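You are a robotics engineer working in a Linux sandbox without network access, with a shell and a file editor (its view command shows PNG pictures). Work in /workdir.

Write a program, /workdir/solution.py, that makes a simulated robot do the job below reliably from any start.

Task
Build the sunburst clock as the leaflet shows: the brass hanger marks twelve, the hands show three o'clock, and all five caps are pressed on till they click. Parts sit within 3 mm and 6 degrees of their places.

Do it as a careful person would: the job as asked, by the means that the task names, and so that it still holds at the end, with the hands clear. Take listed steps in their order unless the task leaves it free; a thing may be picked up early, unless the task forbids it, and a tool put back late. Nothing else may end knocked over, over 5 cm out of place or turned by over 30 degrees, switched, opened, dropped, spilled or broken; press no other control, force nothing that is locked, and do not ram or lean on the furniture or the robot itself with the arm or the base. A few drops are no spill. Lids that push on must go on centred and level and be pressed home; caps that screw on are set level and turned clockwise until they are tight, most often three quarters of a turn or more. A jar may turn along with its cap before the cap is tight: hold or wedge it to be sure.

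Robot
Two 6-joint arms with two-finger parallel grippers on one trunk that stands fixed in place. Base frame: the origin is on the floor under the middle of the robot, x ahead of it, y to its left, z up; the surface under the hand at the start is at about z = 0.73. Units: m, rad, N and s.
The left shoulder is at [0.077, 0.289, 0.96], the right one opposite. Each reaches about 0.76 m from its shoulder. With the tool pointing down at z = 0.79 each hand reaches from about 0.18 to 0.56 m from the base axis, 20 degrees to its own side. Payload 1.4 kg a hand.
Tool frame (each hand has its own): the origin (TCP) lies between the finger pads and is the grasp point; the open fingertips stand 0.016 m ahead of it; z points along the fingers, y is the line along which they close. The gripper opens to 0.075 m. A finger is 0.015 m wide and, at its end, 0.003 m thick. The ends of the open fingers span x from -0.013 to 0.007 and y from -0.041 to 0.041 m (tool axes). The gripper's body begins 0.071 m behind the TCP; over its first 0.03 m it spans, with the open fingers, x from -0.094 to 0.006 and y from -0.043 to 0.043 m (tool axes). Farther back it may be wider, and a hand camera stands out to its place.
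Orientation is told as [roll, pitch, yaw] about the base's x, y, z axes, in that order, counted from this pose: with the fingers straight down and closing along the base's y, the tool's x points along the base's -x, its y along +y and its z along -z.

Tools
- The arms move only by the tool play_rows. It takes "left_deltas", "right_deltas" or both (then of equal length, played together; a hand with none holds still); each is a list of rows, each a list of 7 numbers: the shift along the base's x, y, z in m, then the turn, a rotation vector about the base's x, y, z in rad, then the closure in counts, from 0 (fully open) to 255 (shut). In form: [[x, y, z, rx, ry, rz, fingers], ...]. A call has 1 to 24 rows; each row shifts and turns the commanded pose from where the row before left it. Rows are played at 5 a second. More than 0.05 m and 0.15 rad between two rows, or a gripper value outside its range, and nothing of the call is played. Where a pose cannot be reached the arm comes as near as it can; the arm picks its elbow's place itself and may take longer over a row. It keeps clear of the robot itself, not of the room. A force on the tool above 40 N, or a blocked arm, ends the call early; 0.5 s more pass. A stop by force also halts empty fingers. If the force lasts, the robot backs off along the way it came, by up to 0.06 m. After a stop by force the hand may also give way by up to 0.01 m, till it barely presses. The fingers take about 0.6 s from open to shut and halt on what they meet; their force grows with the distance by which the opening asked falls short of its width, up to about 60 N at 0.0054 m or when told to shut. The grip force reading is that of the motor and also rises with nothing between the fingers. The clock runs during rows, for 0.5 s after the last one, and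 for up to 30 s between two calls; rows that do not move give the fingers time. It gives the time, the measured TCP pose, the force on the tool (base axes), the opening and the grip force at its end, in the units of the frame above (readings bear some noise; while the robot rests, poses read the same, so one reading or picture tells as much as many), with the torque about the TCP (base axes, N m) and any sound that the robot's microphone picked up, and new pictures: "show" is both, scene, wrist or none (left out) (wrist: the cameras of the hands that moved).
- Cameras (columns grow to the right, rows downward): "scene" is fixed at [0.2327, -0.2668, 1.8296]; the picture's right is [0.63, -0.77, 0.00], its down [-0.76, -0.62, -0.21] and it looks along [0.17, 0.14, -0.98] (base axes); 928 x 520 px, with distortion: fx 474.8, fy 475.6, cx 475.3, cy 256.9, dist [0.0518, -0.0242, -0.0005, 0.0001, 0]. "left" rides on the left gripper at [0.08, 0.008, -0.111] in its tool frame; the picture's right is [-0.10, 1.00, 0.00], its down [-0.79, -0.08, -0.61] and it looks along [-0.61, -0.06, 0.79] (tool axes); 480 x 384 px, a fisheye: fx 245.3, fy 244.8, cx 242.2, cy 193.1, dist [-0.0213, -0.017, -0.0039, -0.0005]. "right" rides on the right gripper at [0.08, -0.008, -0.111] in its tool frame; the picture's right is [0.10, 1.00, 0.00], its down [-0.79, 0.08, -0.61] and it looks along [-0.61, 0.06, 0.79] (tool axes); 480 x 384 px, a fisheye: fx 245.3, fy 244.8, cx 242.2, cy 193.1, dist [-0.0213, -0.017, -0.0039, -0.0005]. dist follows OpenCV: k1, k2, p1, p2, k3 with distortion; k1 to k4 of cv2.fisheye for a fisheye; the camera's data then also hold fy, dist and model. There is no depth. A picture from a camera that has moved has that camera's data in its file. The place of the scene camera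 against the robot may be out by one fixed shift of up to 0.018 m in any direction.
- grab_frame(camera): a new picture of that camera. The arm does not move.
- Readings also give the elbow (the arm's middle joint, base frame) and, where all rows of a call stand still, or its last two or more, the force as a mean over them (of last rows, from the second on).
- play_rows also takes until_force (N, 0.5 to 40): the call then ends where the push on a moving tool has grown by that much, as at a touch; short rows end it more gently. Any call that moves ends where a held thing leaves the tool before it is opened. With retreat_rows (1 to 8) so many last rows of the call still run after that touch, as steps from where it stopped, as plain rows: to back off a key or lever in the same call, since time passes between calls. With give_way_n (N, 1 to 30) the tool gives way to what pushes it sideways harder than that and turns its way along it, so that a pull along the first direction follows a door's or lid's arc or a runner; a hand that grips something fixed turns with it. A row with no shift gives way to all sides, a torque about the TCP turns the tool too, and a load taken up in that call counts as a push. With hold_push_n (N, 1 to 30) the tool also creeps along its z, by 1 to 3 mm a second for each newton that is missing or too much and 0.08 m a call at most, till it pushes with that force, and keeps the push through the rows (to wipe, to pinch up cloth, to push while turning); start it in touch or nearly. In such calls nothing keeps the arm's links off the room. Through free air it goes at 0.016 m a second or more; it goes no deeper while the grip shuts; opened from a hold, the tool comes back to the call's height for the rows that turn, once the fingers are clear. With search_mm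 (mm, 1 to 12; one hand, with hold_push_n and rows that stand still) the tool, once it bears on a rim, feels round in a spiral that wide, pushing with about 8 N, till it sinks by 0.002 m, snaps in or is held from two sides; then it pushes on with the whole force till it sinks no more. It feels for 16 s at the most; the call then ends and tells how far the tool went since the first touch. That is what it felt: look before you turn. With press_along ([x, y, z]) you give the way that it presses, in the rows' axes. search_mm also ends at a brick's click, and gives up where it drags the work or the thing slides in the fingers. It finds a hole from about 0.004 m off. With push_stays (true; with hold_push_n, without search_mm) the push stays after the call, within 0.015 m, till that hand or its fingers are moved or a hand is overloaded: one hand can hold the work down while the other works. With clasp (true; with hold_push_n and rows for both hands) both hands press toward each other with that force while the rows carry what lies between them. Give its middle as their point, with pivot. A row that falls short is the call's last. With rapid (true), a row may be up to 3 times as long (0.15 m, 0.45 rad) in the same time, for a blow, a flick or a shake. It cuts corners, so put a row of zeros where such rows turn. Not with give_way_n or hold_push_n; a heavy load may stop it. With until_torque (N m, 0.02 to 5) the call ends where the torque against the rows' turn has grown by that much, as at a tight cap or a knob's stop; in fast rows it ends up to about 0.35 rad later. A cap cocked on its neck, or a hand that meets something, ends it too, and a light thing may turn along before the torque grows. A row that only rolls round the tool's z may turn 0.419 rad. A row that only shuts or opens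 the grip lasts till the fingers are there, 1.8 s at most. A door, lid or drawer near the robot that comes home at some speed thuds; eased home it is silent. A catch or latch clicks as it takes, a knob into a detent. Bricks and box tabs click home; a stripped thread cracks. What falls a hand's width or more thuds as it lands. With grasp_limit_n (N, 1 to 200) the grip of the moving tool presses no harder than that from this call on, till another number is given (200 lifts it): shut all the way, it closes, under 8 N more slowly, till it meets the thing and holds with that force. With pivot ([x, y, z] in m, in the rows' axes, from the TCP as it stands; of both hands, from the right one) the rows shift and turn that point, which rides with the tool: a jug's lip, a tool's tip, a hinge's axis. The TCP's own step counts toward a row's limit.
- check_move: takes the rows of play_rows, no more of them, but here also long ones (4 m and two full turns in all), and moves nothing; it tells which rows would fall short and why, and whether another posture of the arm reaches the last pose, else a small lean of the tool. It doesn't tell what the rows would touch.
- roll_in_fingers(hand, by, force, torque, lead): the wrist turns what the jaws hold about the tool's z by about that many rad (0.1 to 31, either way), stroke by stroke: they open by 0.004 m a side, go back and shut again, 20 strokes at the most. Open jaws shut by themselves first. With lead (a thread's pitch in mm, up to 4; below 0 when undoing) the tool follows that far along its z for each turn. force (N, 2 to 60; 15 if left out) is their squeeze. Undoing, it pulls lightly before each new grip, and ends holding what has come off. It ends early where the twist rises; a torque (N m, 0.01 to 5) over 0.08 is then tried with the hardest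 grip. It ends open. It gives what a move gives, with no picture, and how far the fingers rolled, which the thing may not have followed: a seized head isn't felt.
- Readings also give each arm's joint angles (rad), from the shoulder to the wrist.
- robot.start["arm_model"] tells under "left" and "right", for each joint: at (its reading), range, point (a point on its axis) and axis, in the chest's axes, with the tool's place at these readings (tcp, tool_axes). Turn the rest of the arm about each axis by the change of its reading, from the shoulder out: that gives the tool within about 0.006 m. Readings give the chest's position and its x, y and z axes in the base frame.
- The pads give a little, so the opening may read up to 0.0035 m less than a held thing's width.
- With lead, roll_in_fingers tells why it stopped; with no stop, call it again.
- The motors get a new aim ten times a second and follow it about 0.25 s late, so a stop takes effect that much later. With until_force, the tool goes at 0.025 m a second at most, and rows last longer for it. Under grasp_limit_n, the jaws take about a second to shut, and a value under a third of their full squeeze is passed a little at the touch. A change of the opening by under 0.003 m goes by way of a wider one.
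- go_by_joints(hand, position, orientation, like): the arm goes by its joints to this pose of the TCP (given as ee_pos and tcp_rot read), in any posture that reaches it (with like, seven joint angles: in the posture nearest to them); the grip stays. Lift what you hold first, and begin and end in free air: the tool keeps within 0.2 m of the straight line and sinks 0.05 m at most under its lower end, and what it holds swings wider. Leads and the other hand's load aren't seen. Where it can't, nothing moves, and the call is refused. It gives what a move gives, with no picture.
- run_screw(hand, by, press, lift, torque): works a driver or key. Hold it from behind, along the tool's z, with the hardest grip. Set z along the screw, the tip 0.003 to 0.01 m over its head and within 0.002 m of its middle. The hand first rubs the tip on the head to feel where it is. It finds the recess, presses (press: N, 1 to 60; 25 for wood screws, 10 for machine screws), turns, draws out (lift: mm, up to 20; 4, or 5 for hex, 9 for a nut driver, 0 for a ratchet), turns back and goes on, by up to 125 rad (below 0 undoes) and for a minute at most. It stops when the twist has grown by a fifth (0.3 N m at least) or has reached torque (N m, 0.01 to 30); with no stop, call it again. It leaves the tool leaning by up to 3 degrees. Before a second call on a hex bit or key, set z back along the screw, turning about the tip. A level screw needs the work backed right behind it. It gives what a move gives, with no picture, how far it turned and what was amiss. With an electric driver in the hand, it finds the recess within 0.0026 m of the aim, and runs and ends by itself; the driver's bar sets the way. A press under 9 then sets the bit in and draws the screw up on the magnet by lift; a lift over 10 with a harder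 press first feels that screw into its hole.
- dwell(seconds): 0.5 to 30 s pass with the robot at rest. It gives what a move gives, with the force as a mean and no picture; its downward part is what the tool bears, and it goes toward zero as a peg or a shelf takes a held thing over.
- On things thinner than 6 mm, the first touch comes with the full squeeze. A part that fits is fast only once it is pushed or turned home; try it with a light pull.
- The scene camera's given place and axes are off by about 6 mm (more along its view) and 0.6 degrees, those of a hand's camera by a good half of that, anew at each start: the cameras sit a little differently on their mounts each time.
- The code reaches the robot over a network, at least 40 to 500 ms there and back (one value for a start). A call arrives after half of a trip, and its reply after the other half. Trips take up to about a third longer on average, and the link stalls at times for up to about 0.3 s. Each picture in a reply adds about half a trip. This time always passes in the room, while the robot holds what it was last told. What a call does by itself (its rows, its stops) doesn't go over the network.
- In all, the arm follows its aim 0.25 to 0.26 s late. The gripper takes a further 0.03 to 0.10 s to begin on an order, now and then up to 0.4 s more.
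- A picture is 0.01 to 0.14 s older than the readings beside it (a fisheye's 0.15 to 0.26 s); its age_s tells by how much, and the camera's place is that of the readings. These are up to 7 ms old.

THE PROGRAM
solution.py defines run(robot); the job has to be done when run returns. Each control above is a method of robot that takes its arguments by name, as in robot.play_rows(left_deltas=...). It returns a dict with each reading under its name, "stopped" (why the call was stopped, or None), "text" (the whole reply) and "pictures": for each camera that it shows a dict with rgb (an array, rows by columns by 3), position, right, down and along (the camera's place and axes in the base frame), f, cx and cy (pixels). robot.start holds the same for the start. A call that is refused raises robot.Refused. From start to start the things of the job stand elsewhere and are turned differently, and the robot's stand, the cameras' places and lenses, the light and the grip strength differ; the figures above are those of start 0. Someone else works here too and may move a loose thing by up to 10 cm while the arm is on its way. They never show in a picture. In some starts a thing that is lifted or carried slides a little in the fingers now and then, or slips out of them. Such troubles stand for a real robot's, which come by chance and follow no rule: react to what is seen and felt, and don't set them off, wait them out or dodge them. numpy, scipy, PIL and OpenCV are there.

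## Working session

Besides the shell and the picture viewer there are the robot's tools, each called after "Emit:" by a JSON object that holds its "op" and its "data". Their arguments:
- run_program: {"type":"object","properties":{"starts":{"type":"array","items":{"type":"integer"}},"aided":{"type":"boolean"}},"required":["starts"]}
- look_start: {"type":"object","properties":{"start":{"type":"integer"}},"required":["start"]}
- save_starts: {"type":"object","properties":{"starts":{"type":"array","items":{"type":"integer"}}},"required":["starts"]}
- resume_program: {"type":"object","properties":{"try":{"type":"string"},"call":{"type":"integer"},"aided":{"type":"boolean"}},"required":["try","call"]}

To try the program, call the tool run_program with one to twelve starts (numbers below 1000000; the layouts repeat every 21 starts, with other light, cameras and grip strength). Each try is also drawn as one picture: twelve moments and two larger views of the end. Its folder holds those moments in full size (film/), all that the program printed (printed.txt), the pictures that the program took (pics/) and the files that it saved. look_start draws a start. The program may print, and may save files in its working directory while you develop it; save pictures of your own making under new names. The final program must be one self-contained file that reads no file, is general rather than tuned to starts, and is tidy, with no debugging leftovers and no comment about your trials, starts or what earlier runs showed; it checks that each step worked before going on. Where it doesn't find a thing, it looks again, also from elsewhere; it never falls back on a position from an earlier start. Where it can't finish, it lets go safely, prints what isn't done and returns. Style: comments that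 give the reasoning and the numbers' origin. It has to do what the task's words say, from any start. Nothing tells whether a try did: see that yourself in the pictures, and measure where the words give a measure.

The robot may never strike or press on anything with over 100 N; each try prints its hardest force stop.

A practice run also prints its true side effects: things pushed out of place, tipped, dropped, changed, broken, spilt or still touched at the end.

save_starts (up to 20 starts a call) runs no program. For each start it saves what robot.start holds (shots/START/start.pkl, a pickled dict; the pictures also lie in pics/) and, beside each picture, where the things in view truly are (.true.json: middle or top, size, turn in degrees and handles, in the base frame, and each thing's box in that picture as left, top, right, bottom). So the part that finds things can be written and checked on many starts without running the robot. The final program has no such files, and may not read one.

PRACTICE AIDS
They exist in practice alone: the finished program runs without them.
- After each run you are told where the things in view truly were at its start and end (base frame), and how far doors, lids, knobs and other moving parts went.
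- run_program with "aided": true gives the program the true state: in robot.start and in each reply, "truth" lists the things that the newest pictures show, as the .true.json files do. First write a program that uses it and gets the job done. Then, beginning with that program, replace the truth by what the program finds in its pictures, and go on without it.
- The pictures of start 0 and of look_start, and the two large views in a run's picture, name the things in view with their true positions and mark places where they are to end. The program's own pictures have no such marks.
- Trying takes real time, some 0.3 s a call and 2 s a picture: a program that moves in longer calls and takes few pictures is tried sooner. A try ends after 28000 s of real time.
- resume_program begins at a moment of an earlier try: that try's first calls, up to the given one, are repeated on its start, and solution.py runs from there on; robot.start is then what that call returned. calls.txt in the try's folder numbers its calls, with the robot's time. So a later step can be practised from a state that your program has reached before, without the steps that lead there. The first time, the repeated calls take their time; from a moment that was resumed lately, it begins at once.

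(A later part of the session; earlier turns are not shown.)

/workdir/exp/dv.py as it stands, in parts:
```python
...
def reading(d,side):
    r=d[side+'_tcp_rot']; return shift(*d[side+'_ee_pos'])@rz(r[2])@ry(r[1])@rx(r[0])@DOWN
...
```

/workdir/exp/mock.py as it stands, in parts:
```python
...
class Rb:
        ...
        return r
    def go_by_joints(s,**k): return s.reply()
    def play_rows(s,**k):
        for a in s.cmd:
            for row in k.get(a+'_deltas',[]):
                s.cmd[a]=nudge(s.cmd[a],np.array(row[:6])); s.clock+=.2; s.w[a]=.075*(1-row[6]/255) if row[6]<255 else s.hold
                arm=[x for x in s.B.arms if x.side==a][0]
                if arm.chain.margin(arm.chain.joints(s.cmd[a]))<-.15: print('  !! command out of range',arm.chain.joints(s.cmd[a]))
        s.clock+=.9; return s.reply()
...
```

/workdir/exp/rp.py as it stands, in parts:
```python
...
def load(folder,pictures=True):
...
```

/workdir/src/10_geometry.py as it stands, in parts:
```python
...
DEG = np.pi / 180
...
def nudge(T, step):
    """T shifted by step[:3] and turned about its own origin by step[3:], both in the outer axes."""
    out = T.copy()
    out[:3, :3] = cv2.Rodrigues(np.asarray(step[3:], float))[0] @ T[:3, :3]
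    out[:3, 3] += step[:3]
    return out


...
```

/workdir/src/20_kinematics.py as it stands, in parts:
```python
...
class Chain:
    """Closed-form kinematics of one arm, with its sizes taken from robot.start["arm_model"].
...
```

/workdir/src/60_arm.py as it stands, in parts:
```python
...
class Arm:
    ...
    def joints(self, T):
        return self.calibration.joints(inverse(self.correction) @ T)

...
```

```bash
cd /workdir; cat src/40_vision.py src/45_calibration.py src/20_kinematics.py
```

```text
# ---------------------------------------------------------------- pictures

class View:
    """One picture of a hand's fisheye camera; `pose` is the best estimate of where it was taken."""

    def __init__(self, picture, q, width):
        self.lens, self.q, self.width = picture, q, width
        self.rgb = picture["rgb"]
        self.centre = np.array([picture["cx"], picture["cy"]])
        self.focal = np.array([picture["f"], picture["fy"]])
        self.pose, self.white = np.eye(4), 1
        self.free = np.ones(self.rgb.shape[:2], bool)

    def to_pixels(self, local):
        off_axis = np.hypot(local[..., 0], local[..., 1]) + 1e-12
        angle = np.arctan2(off_axis, local[..., 2])
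        bent = np.minimum(angle, 1.3)
        bent = angle * np.polyval(np.r_[self.lens["dist"][::-1], 1], bent * bent)
        return self.centre + self.focal * local[..., :2] * (bent / off_axis)[..., None]

    def project(self, points):
        return self.to_pixels((points - self.pose[:3, 3]) @ self.pose[:3, :3])

    def rays(self, pixels):
        """Directions in the camera's own frame."""
        plane = (pixels - self.centre) / self.focal
        angle = bent = norm(plane) + 1e-12
        for _ in range(6):
            angle = bent / np.polyval(np.r_[self.lens["dist"][::-1], 1], angle * angle)
        return np.c_[plane * (np.sin(angle) / bent)[:, None], np.cos(angle)]

    def mask_gripper(self, mount):
        """Leaves out the gripper, the picture's frame and the dark corners outside the lens circle."""
        rows, columns = self.rgb.shape[:2]
        free = np.zeros((rows, columns), np.uint8)
        cv2.circle(free, tuple(self.centre.astype(int).tolist()), int(1.03 * self.focal[0]), 1, -1)
        free[[0, -1]] = free[:, [0, -1]] = 0
        rings = [finger_rings(self.width, side) for side in (1, -1)]
        pieces = [finger[i:i + 2] for finger in rings for i in range(len(FINGER) - 1)]
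        half = self.width / 2 + FINGER[-1, 3]
        pieces += [prism(rectangle((-0.045, -half), (FINGER_BACK, half)), -0.068, -0.058).solids[0],
                   prism(rectangle((-0.09, -0.047), (FINGER_BACK, 0.047)), -0.16, -0.068).solids[0]]
        for piece in pieces:
            corners = piece.reshape(-1, 3)
            corners = np.vstack([corners, (corners + np.roll(corners, 1, 0)) / 2])
            pixels = self.to_pixels(apply(inverse(mount), corners))
            cv2.fillConvexPoly(free, cv2.convexHull(pixels.round().astype(np.int32)), 0)
        self.free = cv2.erode(free, np.ones((5, 5))) > 0

    def shows(self, pixels):
        column, row = np.moveaxis(np.clip(pixels.round().astype(int), 0, np.array(self.free.shape[::-1]) - 1), -1, 0)
        return self.free[row, column]

    def colours(self, pixels):
        where = np.atleast_3d(pixels.T).T.astype(np.float32) if pixels.ndim == 2 else pixels.astype(np.float32)
        found = cv2.remap(self.rgb, where, None, cv2.INTER_CUBIC, borderMode=cv2.BORDER_REPLICATE)
        return found.reshape(pixels.shape[:-1] + (3,)).astype(np.float32)

    def outline(self, shape, pose, blockers=()):
        """Visible edge points of a shape at a pose: in space, in the picture, and the picture's normal there."""
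        edges = shape.edges
        sight = apply(inverse(pose), self.pose[:3, 3]) - edges[:, :3]
        one, two = (sight * edges[:, 6:9]).sum(1) > 0, (sight * edges[:, 9:12]).sum(1) > 0
        edges = edges[np.choose(edges[:, 12].astype(int) + 1, [one & two, one != two, one | two])]
        points = apply(pose, edges[:, :3])
        pixels = self.project(points)
        along = self.project(points + 1e-4 * edges[:, 3:6] @ pose[:3, :3].T) - pixels
        # An edge that runs nearly along the line of sight has no direction in the picture.
        keep = self.shows(pixels) & (norm(along) * norm(points - self.pose[:3, 3]) > 0.25e-4 * self.focal[0])
        for other, place in blockers:
            back = inverse(place)
            keep[keep] = ~other.hides(apply(back, self.pose[:3, 3]), apply(back, points[keep]))
        return points[keep], pixels[keep], unit(along[keep])[:, ::-1] * (1, -1)

    def steps(self, pixels, normals, reach):
        """Colour steps across each edge point within `reach` pixels: their offsets, and weights from 0 to 1."""
        offsets = np.arange(-reach - 1.5, reach + 1.51, 0.5)
        line = pixels[:, None] + offsets[:, None] * normals[:, None]
        sideways = normals[:, None, ::-1] * (1, -1)
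        profile = sum(self.colours(line + k * sideways) for k in (-1, 0, 1)) / 3
        step = norm(profile[:, 4:] + profile[:, 3:-1] - profile[:, 1:-3] - profile[:, :-4]) / 3
        before, here, after = step[:, :-2], step[:, 1:-1], step[:, 2:]
        peak = (here > before) & (here >= after)
        fraction = np.where(peak, (before - after) / np.minimum(2 * (before + after - 2 * here), -1e-6), 0)
        # Grain makes steps of up to some 5 grey levels a pixel; a step of 10 counts half.
        return offsets[3:-3] + 0.5 * fraction, peak * here ** 2 / (here ** 2 + 10.0 ** 2)


Fit = namedtuple("Fit", "pose covariance support count")


def spread(*sigmas):
    return np.diag(np.square(np.hstack(sigmas)))


def fit_edges(view, shape, pose, covariance, blockers=(), start=None, reach=None):
    """Moves a shape until its edges lie on colour steps, held back by a prior (pose, covariance).

    Each step near an edge point pulls with a Gaussian weight that narrows as the fit closes in, so that
    shadows and grain lose to the steps that agree with one another. The search starts as wide as the prior's
    three sigma (`reach`, in pixels), and `support` is the mean weight at its end.
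    """
    prior, stiffness = pose, np.linalg.inv(covariance)
    pose = pose if start is None else start
    while True:
        points, pixels, normals = view.outline(shape, pose, blockers)
        if len(points) < 8:
            return Fit(prior, covariance, 0.0, 0)
        moved = view.project(points + 1e-5 * np.eye(3)[:, None]) - pixels
        gradient = (moved * normals).sum(2).T * 1e5
        jacobian = np.c_[gradient, np.cross(points - pose[:3, 3], gradient)]
        reach = reach or np.clip(3 * np.sqrt((jacobian @ covariance * jacobian).sum(1).mean()), 3, 14)
        offsets, weights = view.steps(pixels, normals, np.ceil(reach))
        so_far, step = difference(pose, prior), np.zeros(6)
        for width in np.geomspace(reach / 2, max(reach / 4, 0.5), 5):
            pull = weights * np.exp(-0.5 * ((offsets - (jacobian @ step)[:, None]) / width) ** 2)
            total = pull.sum(1)
            trust = jacobian.T * (total / (total + 0.15) / (2 * width ** 2))
            information = trust @ jacobian + stiffness
            step = np.linalg.solve(information, trust @ ((pull * offsets).sum(1) / (total + 1e-9)) - stiffness @ so_far)
        pose = nudge(pose, step)
        if reach <= 2:
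            return Fit(pose, np.linalg.inv(information), total.mean(), len(points))
        reach = max(0.65 * reach, 2)


# ---------------------------------------------------------------- calibration

class Calibration:
    """Where one hand and its camera truly are for given readings.

    The errors are a shift of the whole arm (3), an offset of each joint (6), the sag under gravity of joints two
    to five (4) and the lean of the trunk (2). A Kalman filter learns them from pictures of the board and the base.
    """

    # The readings are 2 to 6 degrees off, nearly all of it in the wrist; the usual sag was measured on the arm.
    USUAL = np.r_[0, 0, 0, 0, 0, 0.7, 0, 0, 0, 0.2, 1.45, 0.55, -1.8, 0, -0.7] * DEG
    SIGMA = np.r_[[8 * MM] * 3, np.array([0.7, 0.5, 0.4, 4, 3, 3, 0.4, 0.3, 0.3, 0.5, 0.15, 0.5]) * DEG]
    # What the calibration leaves over from one posture to the next.
    PLAY = spread([0.8 * MM] * 3, [0.07 * DEG] * 3, [0.2 * DEG] * 3, [0] * 6)

    def __init__(self, chain, mount):
        self.chain, self.mount = chain, mount
        # With the tool straight ahead the fingertips are only millimetres off, whatever the offsets are.
        ahead = chain.joints(shift(*chain.root + (0.35, 0, 0)) @ DOWN)
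        basis = np.eye(15)
        basis[:3, 3:] = -difference(self.tool(ahead, 1e-6 * basis[3:]), chain.pose(ahead))[:, :3].T * 1e6
        self.usual, self.basis = basis @ self.USUAL, basis * self.SIGMA
        self.errors, self.covariance = self.usual, self.basis @ self.basis.T

    def offsets(self, q, errors):
        """Each joint sags by its lever to the gripper's weight, counted from the lever of a middling posture."""
        pitches = np.cumsum(q[..., 1:4], -1)
        levers = np.cumsum((np.sin(pitches) * (self.chain.links + (0, 0, 0.08)))[..., ::-1], -1)[..., ::-1]
        loads = np.concatenate([levers / (0.4, 0.3, 0.15) - (1, 1, 0), -np.cos(pitches[..., 2:]) * np.sin(q[..., 4:5])], -1)
        return errors[..., 3:9] + (loads * errors[..., 9:13]) @ np.eye(6)[1:5]

    def footing(self, errors):
        return shift(*(errors[..., :3] + self.chain.root).T) @ rx(errors[..., 13]) @ ry(errors[..., 14]) \
            @ shift(*-self.chain.root)

    def tool(self, q, errors=None):
        errors = self.errors if errors is None else errors
        return self.footing(errors) @ self.chain.pose(q + self.offsets(q, errors))

    def joints(self, T):
        """The readings at which the tool truly has the pose T."""
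        q = true = self.chain.joints(inverse(self.footing(self.errors)) @ T)
        for _ in range(3):
            q = true - self.offsets(q, self.errors)
        return q

    def predict(self, view):
        view.pose = self.tool(view.q) @ self.mount

    def learn_mount(self, views):
        """The fingers are in every picture, and their outline places the camera against them."""
        covariance = spread([4 * MM] * 3, [0.25 * DEG] * 3)
        found = []
        for view in views:
            view.pose = self.mount
            found.append(fit_edges(view, fingertips_shape(view.width), np.eye(4), covariance))
        steps = np.array([difference(fit.pose, np.eye(4)) for fit in found])
        self.mount = inverse(nudge(np.eye(4), np.median(steps, 0))) @ self.mount

    def learn(self, view, shape, place, blockers=()):
        """Fits a shape that stands at a known place; corrects the view's pose by it and updates the errors."""
        self.predict(view)
        seems = self.tool(view.q) @ inverse(self.tool(view.q, self.errors + 1e-6 * np.eye(15))) @ place
        jacobian = difference(seems, place).T * 1e6
        expected = jacobian @ (self.covariance + self.PLAY) @ jacobian.T
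        fit = fit_edges(view, shape, place, expected, blockers)
        step = difference(fit.pose, place)
        # A weak or very surprising fit has caught the wrong edges (30 is far out for chi-square with 6 degrees).
        if fit.support < 0.38 or step @ np.linalg.solve(expected, step) > 30:
            return None
        gain = self.covariance @ jacobian.T @ np.linalg.inv(expected)
        self.errors = self.errors + gain @ step
        self.covariance = self.covariance - gain @ (expected - fit.covariance) @ gain.T
        view.pose = place @ inverse(fit.pose) @ view.pose
        return fit


def chroma(rgb):
    """Log ratios red/green and blue/green; they change little with the brightness."""
    level = np.log(np.asarray(rgb, np.float32) + 4)
    return level[..., [0, 2]] - level[..., 1:2]


def hit_level(origins, rays, z):
    return origins + rays * ((z - origins[..., 2]) / np.minimum(rays[..., 2], -0.05))[..., None]


def board_depth(points):
    """How far points of the base's frame lie inside the board's edge (below 0 outside)."""
    return np.minimum(points[..., :2] - BOARD_LOW, BOARD_HIGH - points[..., :2]).min(-1)


def rough_calibration(calibration, views, board=None):
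    """Brings an arm to within a few pixels by colour alone: the board is the one blue thing on a wooden table.

    Without a board's pose given, it is found and returned; the arm's own shift in x and y then counts as none.
    """
    pixels = np.mgrid[6:views[0].rgb.shape[1]:10, 6:views[0].rgb.shape[0]:10].reshape(2, -1).T.astype(float)
    index, rays, colours = [], [], []
    for i, view in enumerate(views):
        calibration.predict(view)
        seen = pixels[view.shows(pixels)]
        points = hit_level(view.pose[:3, 3], view.rays(seen) @ view.pose[:3, :3].T, BOARD_TOP)
        seen = seen[norm(points - view.pose[:3, 3]) < 0.5]
        index += [i] * len(seen)
        rays.append(view.rays(seen))
        colours.append(cv2.blur(view.rgb, (5, 5))[seen[:, 1].astype(int), seen[:, 0].astype(int)])
    rays, colours, q = np.vstack(rays), np.vstack(colours), np.array([view.q for view in views])
    redness = chroma(colours) @ (1, -1)
    lit = colours[:, 1] > 70
    # Wood is some 0.4 redder than the board, and the leaflet's paper some 0.15.
    blue = lit & (redness < np.percentile(redness[lit], 12) + 0.11)

    def ground(errors):
        cameras = (calibration.tool(q, errors) @ calibration.mount)[index]
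        return hit_level(cameras[:, :3, 3], np.einsum("nij,nj->ni", cameras[:, :3, :3], rays), BOARD_TOP)

    def misfit(points, place, scale):
        local = apply(inverse(place), points)
        inside = np.minimum(board_depth(local), norm(local[:, :2]) - BASE_RADIUS - 0.004)
        # Parts lie on the board, so a pixel that isn't blue there says less.
        wrong = np.maximum(0, np.where(blue, -inside, inside))
        return np.where(blue, 1, 0.7) * np.tanh(wrong / scale)

    free = [0, 1, 2, 6, 7, 8]
    if board is None:
        points = ground(calibration.errors)[::4]
        middle = np.median(ground(calibration.errors)[blue], 0)
        places = [shift(middle[0] + x, middle[1] + y, BOARD_TOP) @ rz(turn) for x in np.arange(-0.09, 0.1, 0.03)
                  for y in np.arange(-0.21, 0.22, 0.03) for turn in np.arange(-30, 31, 15) * DEG]
        depths = (board_depth(apply(inverse(place), points)) for place in places)
        scores = [((depth > 0) & (norm(points[:, :2] - place[:2, 3]) > BASE_RADIUS)) @ (blue[::4] - 0.5)
                  for depth, place in zip(depths, places)]
        board, free = places[np.argmax(scores)], free[2:]

    def unpack(x):
        errors = calibration.usual + calibration.basis[:, free] @ x[:len(free)]
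        return errors, board @ (shift(*x[4:6] * 0.05) @ rz(x[6] * 0.1) if len(x) > 6 else np.eye(4))

    x = np.zeros(6 if len(free) == 6 else 7)
    for scale in (0.04, 0.015, 0.006):
        x = least_squares(lambda x: np.r_[misfit(ground(unpack(x)[0]), unpack(x)[1], scale), 0.5 * x], x,
                          ftol=1e-3, diff_step=None, max_nfev=15).x
    calibration.errors, board = unpack(x)
    return board


# ---------------------------------------------------------------- kinematics

class Chain:
    """Closed-form kinematics of one arm, with its sizes taken from robot.start["arm_model"].

    Joints: azimuth, shoulder, elbow (0 when stretched), wrist pitch, wrist side, roll.
    """

    def __init__(self, start, side):
        model = start["arm_model"][side]
        real = [0, 1, 3, 4, 5, 6]
        point = np.array(model["point"])[real] + start["chest position"]
        axis = np.array(model["axis"])[real]
        tool = shift(*(np.array(model["tcp"]) + start["chest position"]))
        tool[:3, :3] = np.array(model["tool_axes"]).T
        # The side and roll axes cross in the wrist's middle.
        wrist = point[5] + axis[5] * ((point[4] - point[5]) @ axis[5])
        self.root = np.r_[point[0, :2], point[1, 2]]
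        self.offset = norm(point[1] - self.root)
        self.links = norm(np.diff([point[1], point[2], point[3], wrist], axis=0))
        self.tcp = -apply(inverse(tool), wrist)
        at = self.joints(tool)
        spare = np.array(model["range"])[real] - np.array(model["at"])[real, None]
        half = np.diff(spare)[:, 0] / 2
        self.low = np.r_[-2.0, at[1], 0.0, at[3], -half[4:]] + spare[:, 0] * [0, 1, 0, 1, 0, 0]
        self.high = np.r_[2.0, at[1:4] + spare[1:4, 1], half[4:]]

    def pose(self, q):
        q = np.moveaxis(q, -1, 0)
        T = shift(*self.root) @ rz(q[0]) @ shift(self.offset)
        for angle, length in zip(q[1:4], self.links):
            T = T @ ry(angle) @ shift(z=length)
        return T @ rx(q[4]) @ rz(q[5]) @ shift(*self.tcp)

    def joints(self, T):
        """Elbow-up joint angles; out of reach the elbow comes out below 0."""
        wrist = apply(T, -self.tcp) - self.root
        azimuth = np.arctan2(wrist[..., 1], wrist[..., 0])
        R = rz(-azimuth) @ T
        pitch = np.arctan2(R[..., 0, 2], R[..., 2, 2]) % (2 * np.pi)
        a, b, c = self.links
        r = np.hypot(wrist[..., 0], wrist[..., 1]) - self.offset - c * np.sin(pitch)
        z = wrist[..., 2] - c * np.cos(pitch)
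        cosine = (r * r + z * z - a * a - b * b) / (2 * a * b)
        elbow = np.where(cosine > 1, 1 - cosine, np.arccos(np.clip(cosine, -1, 1)))
        shoulder = np.arctan2(r, z) - np.arctan2(b * np.sin(elbow), a + b * np.cos(elbow))
        return np.stack([azimuth, shoulder, elbow, pitch - shoulder - elbow,
                         -np.arcsin(np.clip(R[..., 1, 2], -1, 1)), np.arctan2(R[..., 1, 0], R[..., 1, 1])], -1)

    def margin(self, q):
        """Least distance of a joint from its limits; the elbow is kept a further 0.2 rad off the stretched arm."""
        return np.minimum(q - self.low - [0, 0, 0.2, 0, 0, 0], self.high - q).min(-1)
```

```bash
cd /workdir; cat src/10_geometry.py src/30_shapes.py | head -190; cat exp/dbg.py exp/rec.py exp/rp.py exp/build.sh; cat exp/dv.py exp/sh.py
```

```text
from collections import namedtuple
from itertools import product

import cv2
import numpy as np
from scipy.optimize import least_squares
from scipy.spatial import ConvexHull
from scipy.spatial.transform import Rotation

MM = 0.001
DEG = np.pi / 180


# ---------------------------------------------------------------- rigid motions (4 x 4, or stacks of them)

def spin(axis, angle):
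    angle = np.asarray(angle, float)
    T = np.zeros(angle.shape + (4, 4)) + np.eye(4)
    i, j = (axis + 1) % 3, (axis + 2) % 3
    T[..., i, i] = T[..., j, j] = np.cos(angle)
    T[..., j, i] = np.sin(angle)
    T[..., i, j] = -np.sin(angle)
    return T


def rx(angle):
    return spin(0, angle)


def ry(angle):
    return spin(1, angle)


def rz(angle):
    return spin(2, angle)


def shift(x=0.0, y=0.0, z=0.0):
    xyz = np.stack(np.broadcast_arrays(x, y, z), -1)
    T = np.zeros(xyz.shape[:-1] + (4, 4)) + np.eye(4)
    T[..., :3, 3] = xyz
    return T


def inverse(T):
    return np.linalg.inv(T)


def apply(T, points):
    return points @ np.swapaxes(T[..., :3, :3], -1, -2) + T[..., None, :3, 3] if np.ndim(points) > 1 \
        else T[..., :3, :3] @ points + T[..., :3, 3]


def nudge(T, step):
    """T shifted by step[:3] and turned about its own origin by step[3:], both in the outer axes."""
    out = T.copy()
    out[:3, :3] = cv2.Rodrigues(np.asarray(step[3:], float))[0] @ T[:3, :3]
    out[:3, 3] += step[:3]
    return out


def difference(A, B):
    """The step for which nudge(B, step) is A."""
    turn = A[..., :3, :3] @ np.swapaxes(B[..., :3, :3], -1, -2)
    turn = Rotation.from_matrix(turn.reshape(-1, 3, 3)).as_rotvec().reshape(turn.shape[:-1])
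    return np.concatenate([A[..., :3, 3] - B[..., :3, 3], turn], -1)


def wrap(angle, period=2 * np.pi):
    return (angle + period / 2) % period - period / 2


def heading(T):
    return np.arctan2(T[..., 1, 0], T[..., 0, 0])


def slope(T):
    """Angle between the z axis of T and the vertical."""
    return np.arccos(np.clip(T[..., 2, 2], -1, 1))


def norm(v):
    return np.linalg.norm(v, axis=-1)


DOWN = ry(np.pi)  # the tool with its fingers straight down, closing along y


# ---------------------------------------------------------------- shapes

def unit(v):
    return v / np.maximum(norm(v), 1e-12)[..., None]


def circle(radius, count):
    angle = np.arange(count) * 2 * np.pi / count
    return radius * np.stack([np.cos(angle), np.sin(angle)], -1)


def at_height(outline, z):
    return np.c_[outline, np.full(len(outline), z)]


class Shape:
    """Points along the edges that a camera sees of a thing, and the convex solids that it fills.

    An edge row holds the point, the edge's direction, the normals of its two faces, and its kind:
    1 for a ridge, -1 for a groove, 0 where the surface is smooth and only shows as an outline.
    """

    def __init__(self, edges, solids):
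        self.edges, self.solids = edges, solids
        self.planes = [np.unique(ConvexHull(solid).equations.round(7), axis=0) for solid in solids]

    def __add__(self, other):
        return Shape(np.vstack([self.edges, other.edges]), self.solids + other.solids)

    def moved(self, T):
        turned = (self.edges[:, 3:12].reshape(-1, 3) @ T[:3, :3].T).reshape(-1, 9)
        edges = np.c_[apply(T, self.edges[:, :3]), turned, self.edges[:, 12]]
        return Shape(edges, [apply(T, solid) for solid in self.solids])

    def top(self, points):
        """Height of the solids' top over points in the plane; -1 beside them."""
        result = np.full(len(points), -1.0)
        for planes in self.planes:
            up = planes[:, 2] > 0
            z = -(points @ planes[:, :2].T + planes[:, 3]) / np.where(up, planes[:, 2], planes[:, 2] - 1e-9)
            top = z[:, up].min(1)
            result = np.where(top >= z[:, ~up].max(1), np.maximum(top, result), result)
        return result

    def hides(self, eye, points):
        """Which points lie behind a solid as seen from the eye; the last 1 mm of each ray is left out."""
        hidden = np.zeros(len(points), bool)
        rays = points - eye
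        end = 1 - MM / norm(rays)
        for planes in self.planes:
            rate = rays @ planes[:, :3].T + 1e-12
            crossing = -(planes[:, :3] @ eye + planes[:, 3]) / rate
            enter = np.where(rate < 0, crossing, 0).max(1)
            hidden |= enter < np.minimum(np.where(rate > 0, crossing, 1).min(1), end)
        return hidden


def loft(rings, spacing, solid=True):
    """The surface through rings of points (each anticlockwise, the lowest first), closed at both ends."""
    rings = np.array(rings, float)
    middles = np.broadcast_to(rings.mean(1, keepdims=True), rings.shape)
    grid = np.concatenate([middles[:1], rings, middles[-1:]])
    after = np.roll(grid, -1, 1)
    normal = unit(np.cross(after[1:] - grid[:-1], grid[1:] - after[:-1]))
    start = np.concatenate([rings, rings[:-1]]).reshape(-1, 3)
    end = np.concatenate([after[1:-1], rings[1:]]).reshape(-1, 3)
    right = np.concatenate([normal[:-1], normal[1:-1]]).reshape(-1, 3)
    left = np.concatenate([normal[1:], np.roll(normal[1:-1], 1, 1)]).reshape(-1, 3)
    along = unit(end - start)
    kind = np.sign((np.cross(left, right) * along).sum(1)) * ((left * right).sum(1) < 0.6)
    count = np.maximum(1, np.round(norm(end - start) / spacing)).astype(int)
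    edge = np.repeat(np.arange(len(count)), count)
    part = np.concatenate([(np.arange(n) + 0.5) / n for n in count])[:, None]
    points = start[edge] + part * (end - start)[edge]
    return Shape(np.c_[points, along[edge], left[edge], right[edge], kind[edge]], [rings.reshape(-1, 3)] * solid)


def prism(outline, bottom, top, spacing=3 * MM):
    return loft([at_height(outline, bottom), at_height(outline, top)], spacing)


def lathe(profile, count, spacing=2 * MM, solid=True):
    """A turned part; the profile lists radius and height in mm."""
    return loft([at_height(circle(r * MM / np.cos(np.pi / count), count), z * MM) for r, z in profile], spacing, solid)


def bore(radius, top):
    """The upper edge of a hole (mm)."""
    edges = lathe([(radius + 1, top), (radius, top), (radius, top - 5)], 12, solid=False).edges
    return Shape(edges[(edges[:, 12] == 1) & (edges[:, 2] > (top - 0.1) * MM)
                       & (norm(edges[:, :2]) < (radius + 0.5) * MM)], [])


# ---- development only
import os,sys
np.set_printoptions(precision=1,suppress=True,linewidth=200)
LOGF=open('log.txt','w') if '_start' in os.getcwd() else None
STATE={}
SC=np.r_[[1e3]*3,[1/DEG]*3]
def trace(*a):
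    r=STATE.get('robot')
    if LOGF or STATE.get('loud'): print(*(['%d|%d'%(r.calls,r.clock)] if r else []),*[round(float(x),2) if isinstance(x,(float,np.floating)) else x for x in a],file=LOGF or sys.stdout,flush=True)
def snap(view,name,items=(),point=None,half=100,sc=3):
    if not LOGF: return
    im=cv2.resize(np.ascontiguousarray(view.rgb[:,:,::-1]),None,fx=sc,fy=sc,interpolation=cv2.INTER_CUBIC)
    for sh,T,bl in items:
        for u in view.outline(sh,T,bl)[1]: cv2.circle(im,tuple(np.round(((u+.5)*sc-.5)*8).astype(int).tolist()),6,(0,255,0),-1,cv2.LINE_AA,3)
    u=np.clip((view.project(np.array(point))*sc).astype(int),half*sc,[im.shape[1]-half*sc,im.shape[0]-half*sc]); h=half*sc
    os.makedirs('s',exist_ok=True); cv2.imwrite('s/%04d_%s.jpg'%(STATE['robot'].calls,name),im[u[1]-h:u[1]+h,u[0]-h:u[0]+h])


# ---- development only: records every call and reply so that a run can be replayed offline
class Recorder:
    def __init__(self, robot):
        import pickle
        self._robot, self._file, self._dump = robot, open('log.pkl', 'wb'), pickle.dump
        self.Refused, self.start = robot.Refused, robot.start
        self.truth = robot.start.get('truth'); self.calls = 0; self.clock = 0
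        self._save('start', {}, robot.start)

    def _save(self, name, kw, reply):
        if isinstance(reply, dict):
            reply = dict(reply)
            reply['pictures'] = {k: dict(p, rgb=int(p['rgb'].sum())) for k, p in (reply.get('pictures') or {}).items()}
        self._dump((name, kw, reply), self._file); self._file.flush()

    def __getattr__(self, name):
        def call(**kw):
            self.calls += 1
            try:
                reply = getattr(self._robot, name)(**kw)
            except self.Refused as e:
                self._save(name, kw, str(e)); raise
            self._save(name, kw, reply)
            self.truth = reply.get('truth') or self.truth; self.clock = reply.get('clock', self.clock)
            return reply
        return call


_run = run


def run(robot):
    import time
    cv2.setNumThreads(1)
    try:
        STATE['robot']=Recorder(robot); _run(STATE['robot'])
    finally:
        print('cpu %.0f' % time.process_time())
import pickle,glob,cv2,numpy as np,os
def load(folder,pictures=True):
    L=[]; f=open(folder+'/log.pkl','rb')
    while True:
        try: L.append(pickle.load(f))
        except EOFError: break
    if pictures:
        files=sorted(glob.glob(folder+'/pics/*.png')); by={}
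        for n in files:
            im=cv2.imread(n)[:,:,::-1].copy(); by[int(im.sum())]=(im,n)
        for _,_,r in L:
            if isinstance(r,dict):
                for p in r['pictures'].values(): p['rgb'],p['file']=by.get(p['rgb'],(None,None))
    return L
class End(BaseException): pass
class Replay:
    class Refused(Exception): pass
    def __init__(s,folder):
        s.L=load(folder); s.start=s.L[0][2]; s.calls=0; s.truth=s.start.get('truth'); s.clock=0
    def __getattr__(s,name):
        def call(**kw):
            s.calls+=1
            if s.calls>=len(s.L): raise End('log ends')
            n,k,r=s.L[s.calls]
            if n!=name or ('show' in k)!=('show' in kw): raise End(f'call {s.calls}: {name} {list(kw)} but log has {n} {list(k)}')
            if isinstance(r,str): raise s.Refused(r)
            s.truth=r.get('truth') or s.truth; s.clock=r.get('clock',s.clock)
            return r
        return call
#!/bin/bash
# build.sh [extra files]: concatenates src and the extras into solution.py
cd /workdir; cat src/[0-9]*.py "$@" > solution.py; python3 -c "import ast;ast.parse(open('solution.py').read())"
import sys,os; sys.path[:0]=['/workdir','/workdir/exp']
from solution import *
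import rp,pickle,time
np.set_printoptions(precision=2,suppress=True,linewidth=190)
def reading(d,side):
    r=d[side+'_tcp_rot']; return shift(*d[side+'_ee_pos'])@rz(r[2])@ry(r[1])@rx(r[0])@DOWN
def campose(p):
    u,_,vt=np.linalg.svd(np.array([p['right'],p['down'],p['along']],float).T); T=shift(*p['position']); T[:3,:3]=u@vt; return T
def draw(view,items,sc=3,mask=True,blockers=(),gamma=1):
    im=cv2.resize(np.ascontiguousarray(view.rgb[:,:,::-1]),None,fx=sc,fy=sc,interpolation=cv2.INTER_CUBIC)
    if gamma!=1: im=(255*(im/255.)**gamma).astype(np.uint8)
    if mask:
        m=cv2.resize(view.free.astype(np.uint8),None,fx=sc,fy=sc,interpolation=cv2.INTER_NEAREST)
        im[m!=cv2.erode(m,np.ones((3,3)))]=(255,0,255)
    for sh,T in items:
        for u in view.outline(sh,T,blockers)[1]: cv2.circle(im,tuple(np.round(((u+.5)*sc-.5)*8).astype(int).tolist()),7,(0,255,0),-1,cv2.LINE_AA,3)
    return im
def crop(im,view,point,half,sc):
    u=(view.project(np.array(point))*sc).astype(int); im=cv2.copyMakeBorder(im,half,half,half,half,0); u=np.clip(u,0,[im.shape[1]-2*half,im.shape[0]-2*half])
    return im[u[1]:u[1]+2*half,u[0]:u[0]+2*half].copy()
def sheet(name,ims,cols):
    ims=list(ims)
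    while len(ims)%cols: ims.append(ims[0]*0)
    cv2.imwrite('/workdir/view/'+name+'.png',np.vstack([np.hstack(ims[i:i+cols]) for i in range(0,len(ims),cols)]))
def label(im,t):
    cv2.putText(im,str(t),(4,14),0,.5,(0,0,0),3); cv2.putText(im,str(t),(4,14),0,.5,(0,255,255),1); return im
LM=board_shape()+base_shape()+pins_shape()
np.set_printoptions(precision=2,suppress=True,linewidth=190)
def views(folder,side='right',n0=6):
    L=rp.load('/workdir/runs/'+folder); st=L[0][2]
    class Rb: start=st
    R=Arm(Rb,side); cal=R.calibration; V=[]; last=st; way=np.zeros(6); prev=R.q
    for i,(n,k,r) in enumerate(L):
        if isinstance(r,str): continue
        if n=='grab_frame':
            if side not in r['pictures']: continue
            v=View(r['pictures'][side],R.q,R.width); v.i=i; v.way=way; V.append(v); v.truth=r.get('truth')
        elif side+'_ee_pos' in r: R.take(r); way=np.clip(way+(R.q-prev)/(.12*DEG),-1,1); prev=R.q
    cal.learn_mount(V[:n0])
    for v in V: v.mask_gripper(cal.mount)
    s=int(folder.split('start')[-1])%21; d={10:(0,-.1),12:(0,-.05),18:(-.05,-.1)}.get(s,(0,0)); board=shift(.463+d[0],-.19+d[1],BOARD_TOP)
    rough_calibration(cal,V[:n0],board)
    for p in range(2):
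        cal.covariance=cal.basis@cal.basis.T; F=[cal.learn(v,LM,board,[(LM,board)]) for v in V[:n0]]
    for v in V[n0:]: cal.predict(v)
    return L,R,V,board
def ortho(v,T,xr,yr,res):
    x,y=np.meshgrid(np.arange(*xr,res),np.arange(*yr,res)); P=apply(T,np.stack([x,y,0*x],-1).reshape(-1,3)*MM)
    return v.colours(v.project(P).reshape(x.shape+(2,))).clip(0,255).astype(np.uint8)[:,:,::-1].copy()
import sys,cv2,numpy as np
f=sys.argv[1]; cols=int(sys.argv[2]); sc=float(sys.argv[3]); ims=[]
for n in sys.argv[4:]:
    im=cv2.imread(f'/workdir/runs/{f}/{n}.png' if f!='-' else n)
    if im is None: continue
    im=cv2.resize(im,None,fx=sc,fy=sc,interpolation=cv2.INTER_AREA); n=n[-24:]
    cv2.putText(im,n,(4,14),0,.5,(0,0,0),3); cv2.putText(im,n,(4,14),0,.5,(0,255,255),1); ims.append(im)
while len(ims)%cols: ims.append(ims[0]*0)
cv2.imwrite('/workdir/view/m.png',np.vstack([np.hstack(ims[i:i+cols]) for i in range(0,len(ims),cols)]))
```

```bash
cd /workdir; grep -v -E "match|found|postures" runs/013_start3/log.txt | cut -c1-170 | sed -n 1,130p
```

```text
29|53 calibrated right [-0.4  1.3 -0.1  2.   0.7 -1.7] [0.8 0.7 0.6 0.8 0.7 0.7 0.7 0.  0.7 0.7 0.7 0.7 0.6]
46|88 calibrated left [-0.7 -0.3  0.4 -2.4 -1.5 -2.3] [0.6 0.6 0.6 0.7 0.6 0.6 0.6 0.5]
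46|88 PICK padauk wedge [ 376.1 -401.8  746.4] right cost 0.5 direct fine lean 0.0 turn 0.0 w 43.0 57.0
50|108     look 0.66 36 [-1.7  0.2 -1.   0.1  0.3 -0.1]
50|108    seen padauk wedge 0.83 [-0.7 -6.3 -1.5 -0.4 -0.  -0.4]
50|108 PICK padauk wedge [ 375.4 -408.1  744.8] right cost 0.21 direct fine lean 0.0 turn 0.0 w 43.0 57.0
52|112     look 0.73 37 [-1.6  0.3 -0.5  0.1  0.3  0. ]
52|112    seen padauk wedge 0.83 [-0.5  1.5  0.3 -0.  -0.1  0.2]
52|112       miss [ 4.  -3.1 -3.8]
53|114       miss [ 1.3 -0.6  0.7]
54|116       miss [ 1.2 -0.1 -0.4]
55|118    gripped 42.9 [ 2.1 -1.2  1.7]
57|120     look 0.67 41 [-1.4  0.4 -0.7  0.1  0.3  0.1]
57|120     load 0.81 0.81 101 [ 1.   0.3  0.   0.2 -0.2 -0.3]
57|120 FIT padauk wedge at 3 0.18
59|125     look 0.68 341 [-2.4  3.5  0.6 -0.   0.6  0.1]
59|125     load 0.78 0.78 101 [ 1.1  0.3 -0.2  0.2 -0.2 -0.3]
59|125       miss [ 5.6 -2.4 -2.7]
60|127       miss [ 3.5 -1.6  0.4]
61|129       miss [ 2.8 -1.2 -0.4]
62|130       miss [ 3.1 -1.2  0.1]
63|131       miss [ 1.8 -0.9 -0.6]
64|133    try [0. 0.] sunk 6.44 [  1.   -0.7 -12.9] [0.1, 0.2, 2.1]
65|135    down 0.35
69|140     look 0.65 355 [-1.8  2.5  0.  -0.1  0.5  0.1]
69|140    seat 0.64 [ 0.2  0.3  0.1  0.5 -0.1 -0.5] tint 0.91 perched 0.25 [ 1.8  2.6 16.4 -7.1 41.2 -0.1]
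69|140 PICK padauk wedge [ 297.6 -223.9  740.9] right cost 0.25 direct fine lean 0.0 turn 0.0 w 43.0 57.0
72|146     look 0.6 142 [ 2.1 -1.   0.2 -0.  -0.3  0.2]
72|146    seen padauk wedge 0.72 [ 0.   1.3  1.6  1.   0.6 -0.3]
72|146       miss [-0.4  3.7 -1.8]
73|148       miss [0.3 1.1 0.5]
74|150       miss [ 1.1 -0.2  0.7]
75|151       miss [-0.4 -0.4 -1. ]
76|152       miss [0.3 0.3 0.1]
77|155    gripped 37.3 [1.7 1.2 1.3]
79|157     look 0.56 198 [ 2.1 -1.4 -0.2  0.1 -0.3 -0. ]
79|157     load 0.74 0.74 79 [ 0.1  0.3 -0.6  0.3 -0.1  0.1]
79|157 FIT padauk wedge at 9 0.31
81|164     look 0.65 393 [-2.   2.9  0.3 -0.2  0.5  0.3]
81|164     load 0.66 0.66 80 [-0.   0.4 -0.4  0.2 -0.2  0.1]
81|164       miss [ 3.2 -0.  -1.1]
82|165       miss [ 2.2 -0.3 -0.2]
83|167       miss [-0.9 -1.4  0.5]
84|168       miss [-1.4 -1.2  0.1]
85|169       miss [-1.1 -1.2 -0.2]
86|172    try [0. 0.] sunk -0.05 [ -1.1   0.3 -19.4] [-2.5, -0.6, 4.5]
87|173       miss [-0.1 -0.4  1.3]
88|175    try [0. 0.] sunk 5.21 [  0.3   0.2 -14.1] [1.4, 1.0, 3.6]
89|177    down 9.19
93|182     look 0.69 418 [-0.9  1.3 -0.1 -0.1  0.3  0.1]
93|182    seat 0.57 [-0.3  1.4 -0.7  0.6  1.4 -0.9] tint 0.94 perched 0.52 [-0.9 -4.5 17.4  7.3  2.4 -1.5]
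93|182 PICK padauk wedge [285.8 108.  737.5] right cost 0.29 direct fine lean 7.0 turn 0.0 w 43.0 57.0
96|188     look 0.86 31 [ 0.8 -0.6 -0.3 -0.1 -0.1  0.1]
96|188    seen padauk wedge 0.71 [ 0.2  0.3 -0.5  0.7  1.2 -0.1]
96|188       miss [-1.8  2.9 -4.1]
97|190       miss [0.4 1.  0.7]
98|191       miss [0.4 1.2 1.4]
99|193       miss [0.1 0.1 0.1]
100|197    gripped 0.3 [-2.  -4.6 -4.6]
100|197 TROUBLE the fingers missed the padauk wedge
103|200     look 0.82 43 [ 0.  -0.5 -0.3 -0.1  0.1  0.1]
103|200 PICK padauk wedge [ 500.5 -423.4  744.9] right cost 0.31 direct fine lean 7.0 turn 0.0 w 43.0 57.0
107|213     look 0.84 46 [-1.  -2.1  0.4 -0.5  0.2  0.1]
107|213    seen padauk wedge 0.82 [ 1.2  1.6  1.   0.  -0.5  0.1]
107|213       miss [ 2.   2.  -4.4]
108|215       miss [ 1.  -0.1  1.6]
109|217       miss [ 1.6 -0.3 -0.4]
110|218       miss [ 1.4 -0.4  0. ]
111|222    gripped 21.9 [-1.2 -0.7  1.6]
112|224 TROUBLE the right arm stopped: stopped in row 5 (right hand): the held thing left the tool; the commanded pose is now the measured one
116|228     look 0.78 65 [-0.9 -2.5 -0.4 -0.5  0.1  0.1]
116|228 PICK padauk wedge [ 505.6 -471.9  745.7] right cost 0.32 direct fine lean 7.0 turn 0.0 w 43.0 57.0
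119|233     look 0.82 53 [-0.5 -2.4 -0.1 -0.4  0.  -0. ]
119|233    seen padauk wedge 0.81 [ 0.1  0.1  0.4 -0.2  1.   0.1]
119|233       miss [ 0.9  0.3 -2.9]
120|235       miss [0.7 0.1 0.3]
121|240    gripped 0.0 [-0.1 -1.   1.1]
121|240 TROUBLE the fingers missed the padauk wedge
124|243     look 0.79 59 [-0.4 -2.1 -0.5 -0.4  0.   0. ]
124|243 PICK padauk wedge [ 505.8 -471.8  746.1] right cost 0.57 direct fine lean 7.0 turn 0.0 w 43.0 57.0
128|255     look 0.64 63 [-2.9 -0.7  0.1  0.   0.4 -0. ]
128|255    gone padauk wedge [ 505.8 -471.8  746.1]
128|255    seen padauk wedge 0.02 [-4.3 -0.1 -0.8  1.6 -1.4  3. ]
128|255 PICK padauk wedge [ 517.7 -539.5  746.5] right cost 0.73 direct fine lean 22.0 turn 0.0 w 37.0 51.0
132|267     look 0.71 39 [ 0.8 -2.2  1.2 -0.3 -0.2 -0.1]
132|267    seen padauk wedge 0.77 [ 1.8  7.3 -0.2 -0.6  0.3 -0.1]
132|267 PICK padauk wedge [286.2 108.3 736.8] right cost 1.22 direct fine lean 22.0 turn 0.0 w 37.0 51.0
135|276     look 0.76 37 [ 0.  -0.3 -0.3 -0.1 -0.1  0.2]
135|276    seen padauk wedge 0.73 [ 1.8  1.3 -0.9 -0.1  0.8 -0.1]
135|276       miss [ 2.   3.  -3.9]
136|278       miss [-0.3  0.6  1.1]
137|279       miss [-0.4  0.2  0.8]
138|281       miss [ 0.  -0.   0.7]
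139|283 TROUBLE the right arm stopped: stopped in row 1 (right hand): the held thing left the tool; the commanded pose is now the measured one
143|287     look 0.76 46 [ 0.2 -0.2 -0.1 -0.   0.   0.2]
143|287 PICK padauk wedge [288.1 109.6 735.9] right cost 1.77 direct fine lean 0.0 turn 0.0 w 43.0 57.0
146|292     look 0.84 29 [ 1.  -0.8 -0.3 -0.1 -0.   0. ]
146|292    seen padauk wedge 0.63 [-1.1  1.9  2.  -0.5  1.1  5.5]
146|292       miss [-0.8  4.4 -2.6]
147|295       miss [0.7 0.7 1.5]
148|296       miss [2.  1.9 0.8]
149|298       miss [1.2 2.6 0.6]
150|299       miss [ 0.8  1.5 -0.1]
151|300       miss [ 0.6  1.3 -0.1]
152|304    gripped 0.3 [ 0.6  1.4 -0.1]
152|304 TROUBLE the fingers missed the padauk wedge
155|308     look 0.8 40 [ 0.4 -0.8 -0.4 -0.1 -0.  -0. ]
155|308 PICK padauk wedge [288.3 111.7 738. ] right cost 2.56 direct fine lean 28.0 turn 0.0 w 37.0 51.0
158|312     look 0.74 37 [-0.3  0.2  0.1  0.   0.   0.2]
158|312    seen padauk wedge 0.03 [ 2.6  1.1 -1.3  0.5 -2.   1.2]
158|312 PICK padauk wedge [ 519.6 -532.1  746.1] right cost 5.71   lean 22.0 turn -30.0 w 49.63 63.63
162|323     look 0.73 40 [ 1.9  0.2  1.3  0.1 -0.4 -0.2]
162|323    seen padauk wedge 0.83 [-1.   0.6  0.7 -0.   0.1 -0.1]
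162|323       miss [-2.7 -2.1 -3.9]
163|325       miss [ 1.8 -1.1  1.3]
164|326       miss [ 3.  -1.2  1.5]
165|328       miss [-0.2  0.1 -7.3]
166|330       miss [-0.9  0.4 -7.1]
167|332       miss [-1.2  1.  -6.9]
168|333       miss [-1.   1.2 -6.9]
169|337    gripped 33.8 [ 2.2 -1.1  4. ]
171|339     look 0.72 34 [ 1.3  0.4  0.8  0.1 -0.3 -0.1]
171|339     load 0.15 0.7 75 [ -3.    1.1   0.6  -9.9  -0.  -23.8]
171|339 TROUBLE there is no room to put down the padauk wedge
175|345     look 0.74 46 [ 1.4 -0.1  1.  -0.  -0.3 -0.1]
175|345 PICK padauk wedge [ 513.9 -536.8  746.1] right cost 0.47 direct fine lean 15.0 turn 0.0 w 40.0 54.0
178|349     look 0.71 40 [ 1.3 -0.5  0.9 -0.1 -0.3 -0.1]
178|349    seen padauk wedge 0.74 [ 0.1 -0.  -0.3 -0.4  0.   0.2]
178|349       miss [ 1.1 -0.6 -5.3]
179|352       miss [ 2.  -0.4  1.1]
```

```bash
cd /workdir; ls runs/013_start3/s | head -60 | tr '\n' ' '; python3 exp/sh.py - 3 0.8 runs/013_start3/s/0052_seen.jpg runs/013_start3/s/0057_load.jpg runs/013_start3/s/0096_seen.jpg runs/013_start3/s/0107_seen.jpg runs/013_start3/s/0119_seen.jpg runs/013_start3/s/0146_seen.jpg
```

```text
0050_seen.jpg 0052_seen.jpg 0057_load.jpg 0059_load.jpg 0069_seat.jpg 0072_seen.jpg 0079_load.jpg 0081_load.jpg 0093_seat.jpg 0096_seen.jpg 0107_seen.jpg 0119_seen.jpg 0128_seen.jpg 0132_seen.jpg 0135_seen.jpg 0146_seen.jpg 0158_seen.jpg 0162_seen.jpg 0171_load.jpg 0178_seen.jpg 0185_load.jpg 0191_seen.jpg 0204_seen.jpg 0217_seen.jpg 0220_seen.jpg 0229_seen.jpg 0231_seen.jpg 0235_seen.jpg 0239_seen.jpg 0243_seen.jpg 0247_seen.jpg 0260_seen.jpg 0265_seen.jpg 0275_seen.jpg 0281_seen.jpg 0284_seen.jpg 0295_seen.jpg 0307_seen.jpg 0319_seen.jpg 0327_seen.jpg 0330_seen.jpg 0341_seen.jpg 0351_seen.jpg 0363_seen.jpg 0374_seen.jpg 0384_seen.jpg 0395_seen.jpg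 0406_seen.jpg 0414_seen.jpg 0438_seen.jpg 0445_load.jpg 
```

View /workdir/view/m.png

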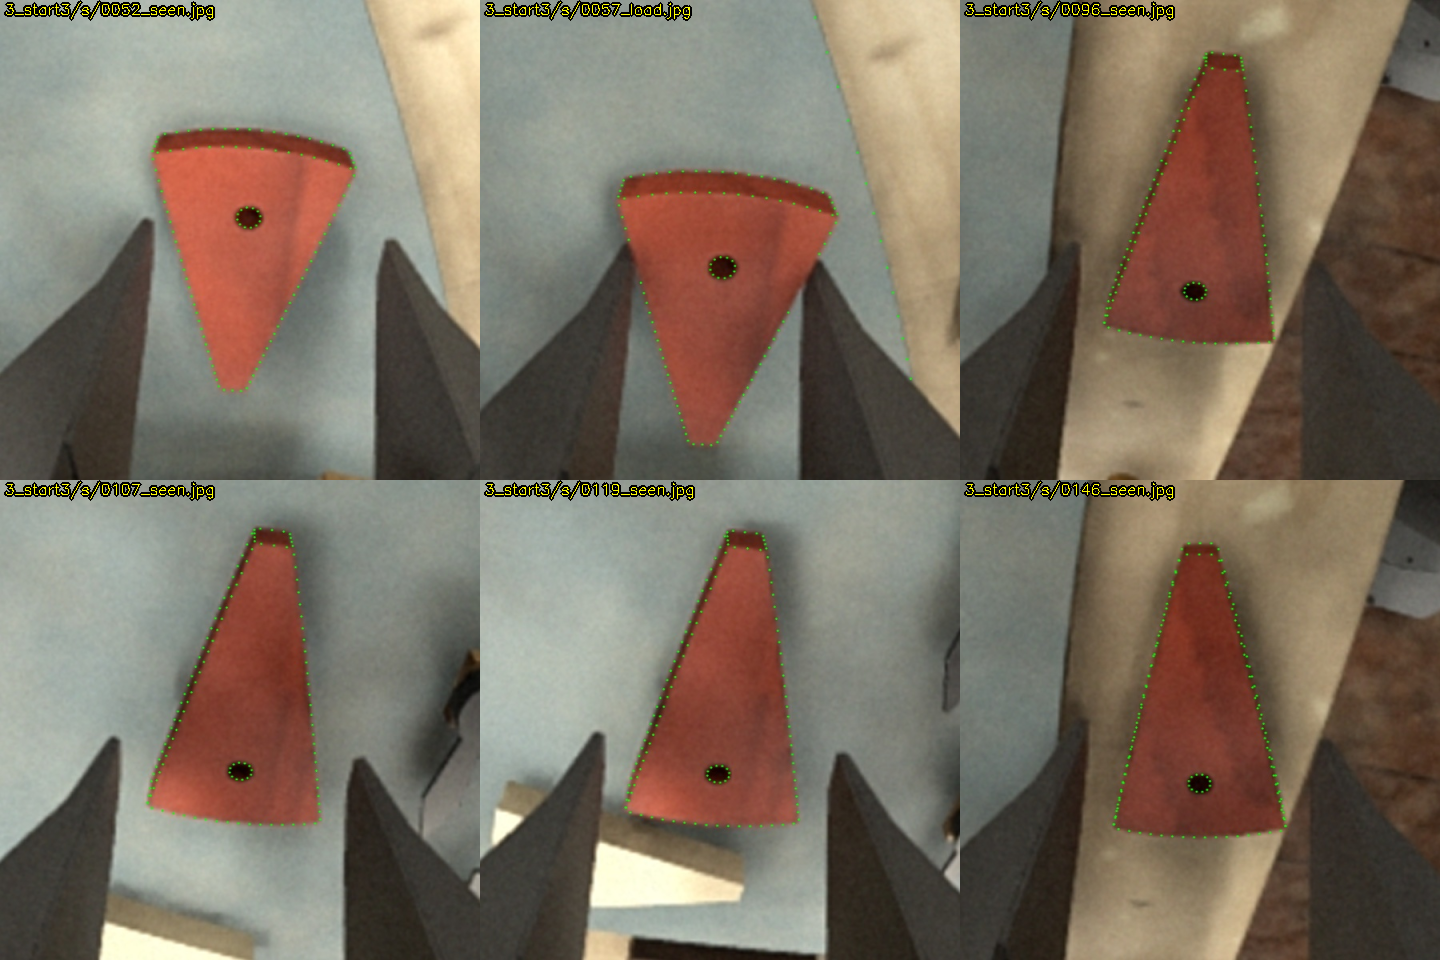

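```bash
cd /workdir; cat > exp/lead.py <<'E'
from dv import *
import matplotlib; matplotlib.use('Agg'); import matplotlib.pyplot as plt
def data(folder,side='right'):
    L=rp.load('/workdir/runs/'+folder,False); st=L[0][2]; ch=Chain(st,side); cmd=None; rd=reading(st,side); out=[]
    for i,(n,k,r) in enumerate(L[1:],1):
        if isinstance(r,str) or side+'_ee_pos' not in r: continue
        prev=rd; rd=reading(r,side); c0=cmd
        if n=='go_by_joints' and k['hand']==side: cmd=prev
        elif n=='play_rows' and side+'_deltas' in k and cmd is not None:
            rows=np.array(k[side+'_deltas'])
            for row in rows: cmd=nudge(cmd,row[:6])
            if r['stopped']: cmd=None; continue
            if abs(rows[-1,:6]).max()<1e-9:
                q,q0,qc,qc0=[ch.joints(T) for T in (rd,prev,cmd,c0)]
                out.append(np.r_[i,q,q-q0,qc-q,qc-qc0])
    return np.array(out)
if __name__=='__main__':
    fig,ax=plt.subplots(2,3,figsize=(16,9))
    for f in sys.argv[1:]:
        D=data(f)
        for j in range(6):
            x=D[:,7+j]/DEG; ax.flat[j].plot(np.arcsinh(x/.1),D[:,13+j]/DEG,'.',ms=4); ax.flat[j].set_ylim(-1.6,1.6); ax.flat[j].grid(True); ax.flat[j].set_title(str(j))
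    plt.tight_layout(); plt.savefig('/workdir/view/m.png',dpi=80)
E
cd exp; OMP_NUM_THREADS=1 python3 lead.py 013_start3 2>&1 | tail -3
```

```text
    import matplotlib; matplotlib.use('Agg'); import matplotlib.pyplot as plt
    ^^^^^^^^^^^^^^^^^
ModuleNotFoundError: No module named 'matplotlib'
```

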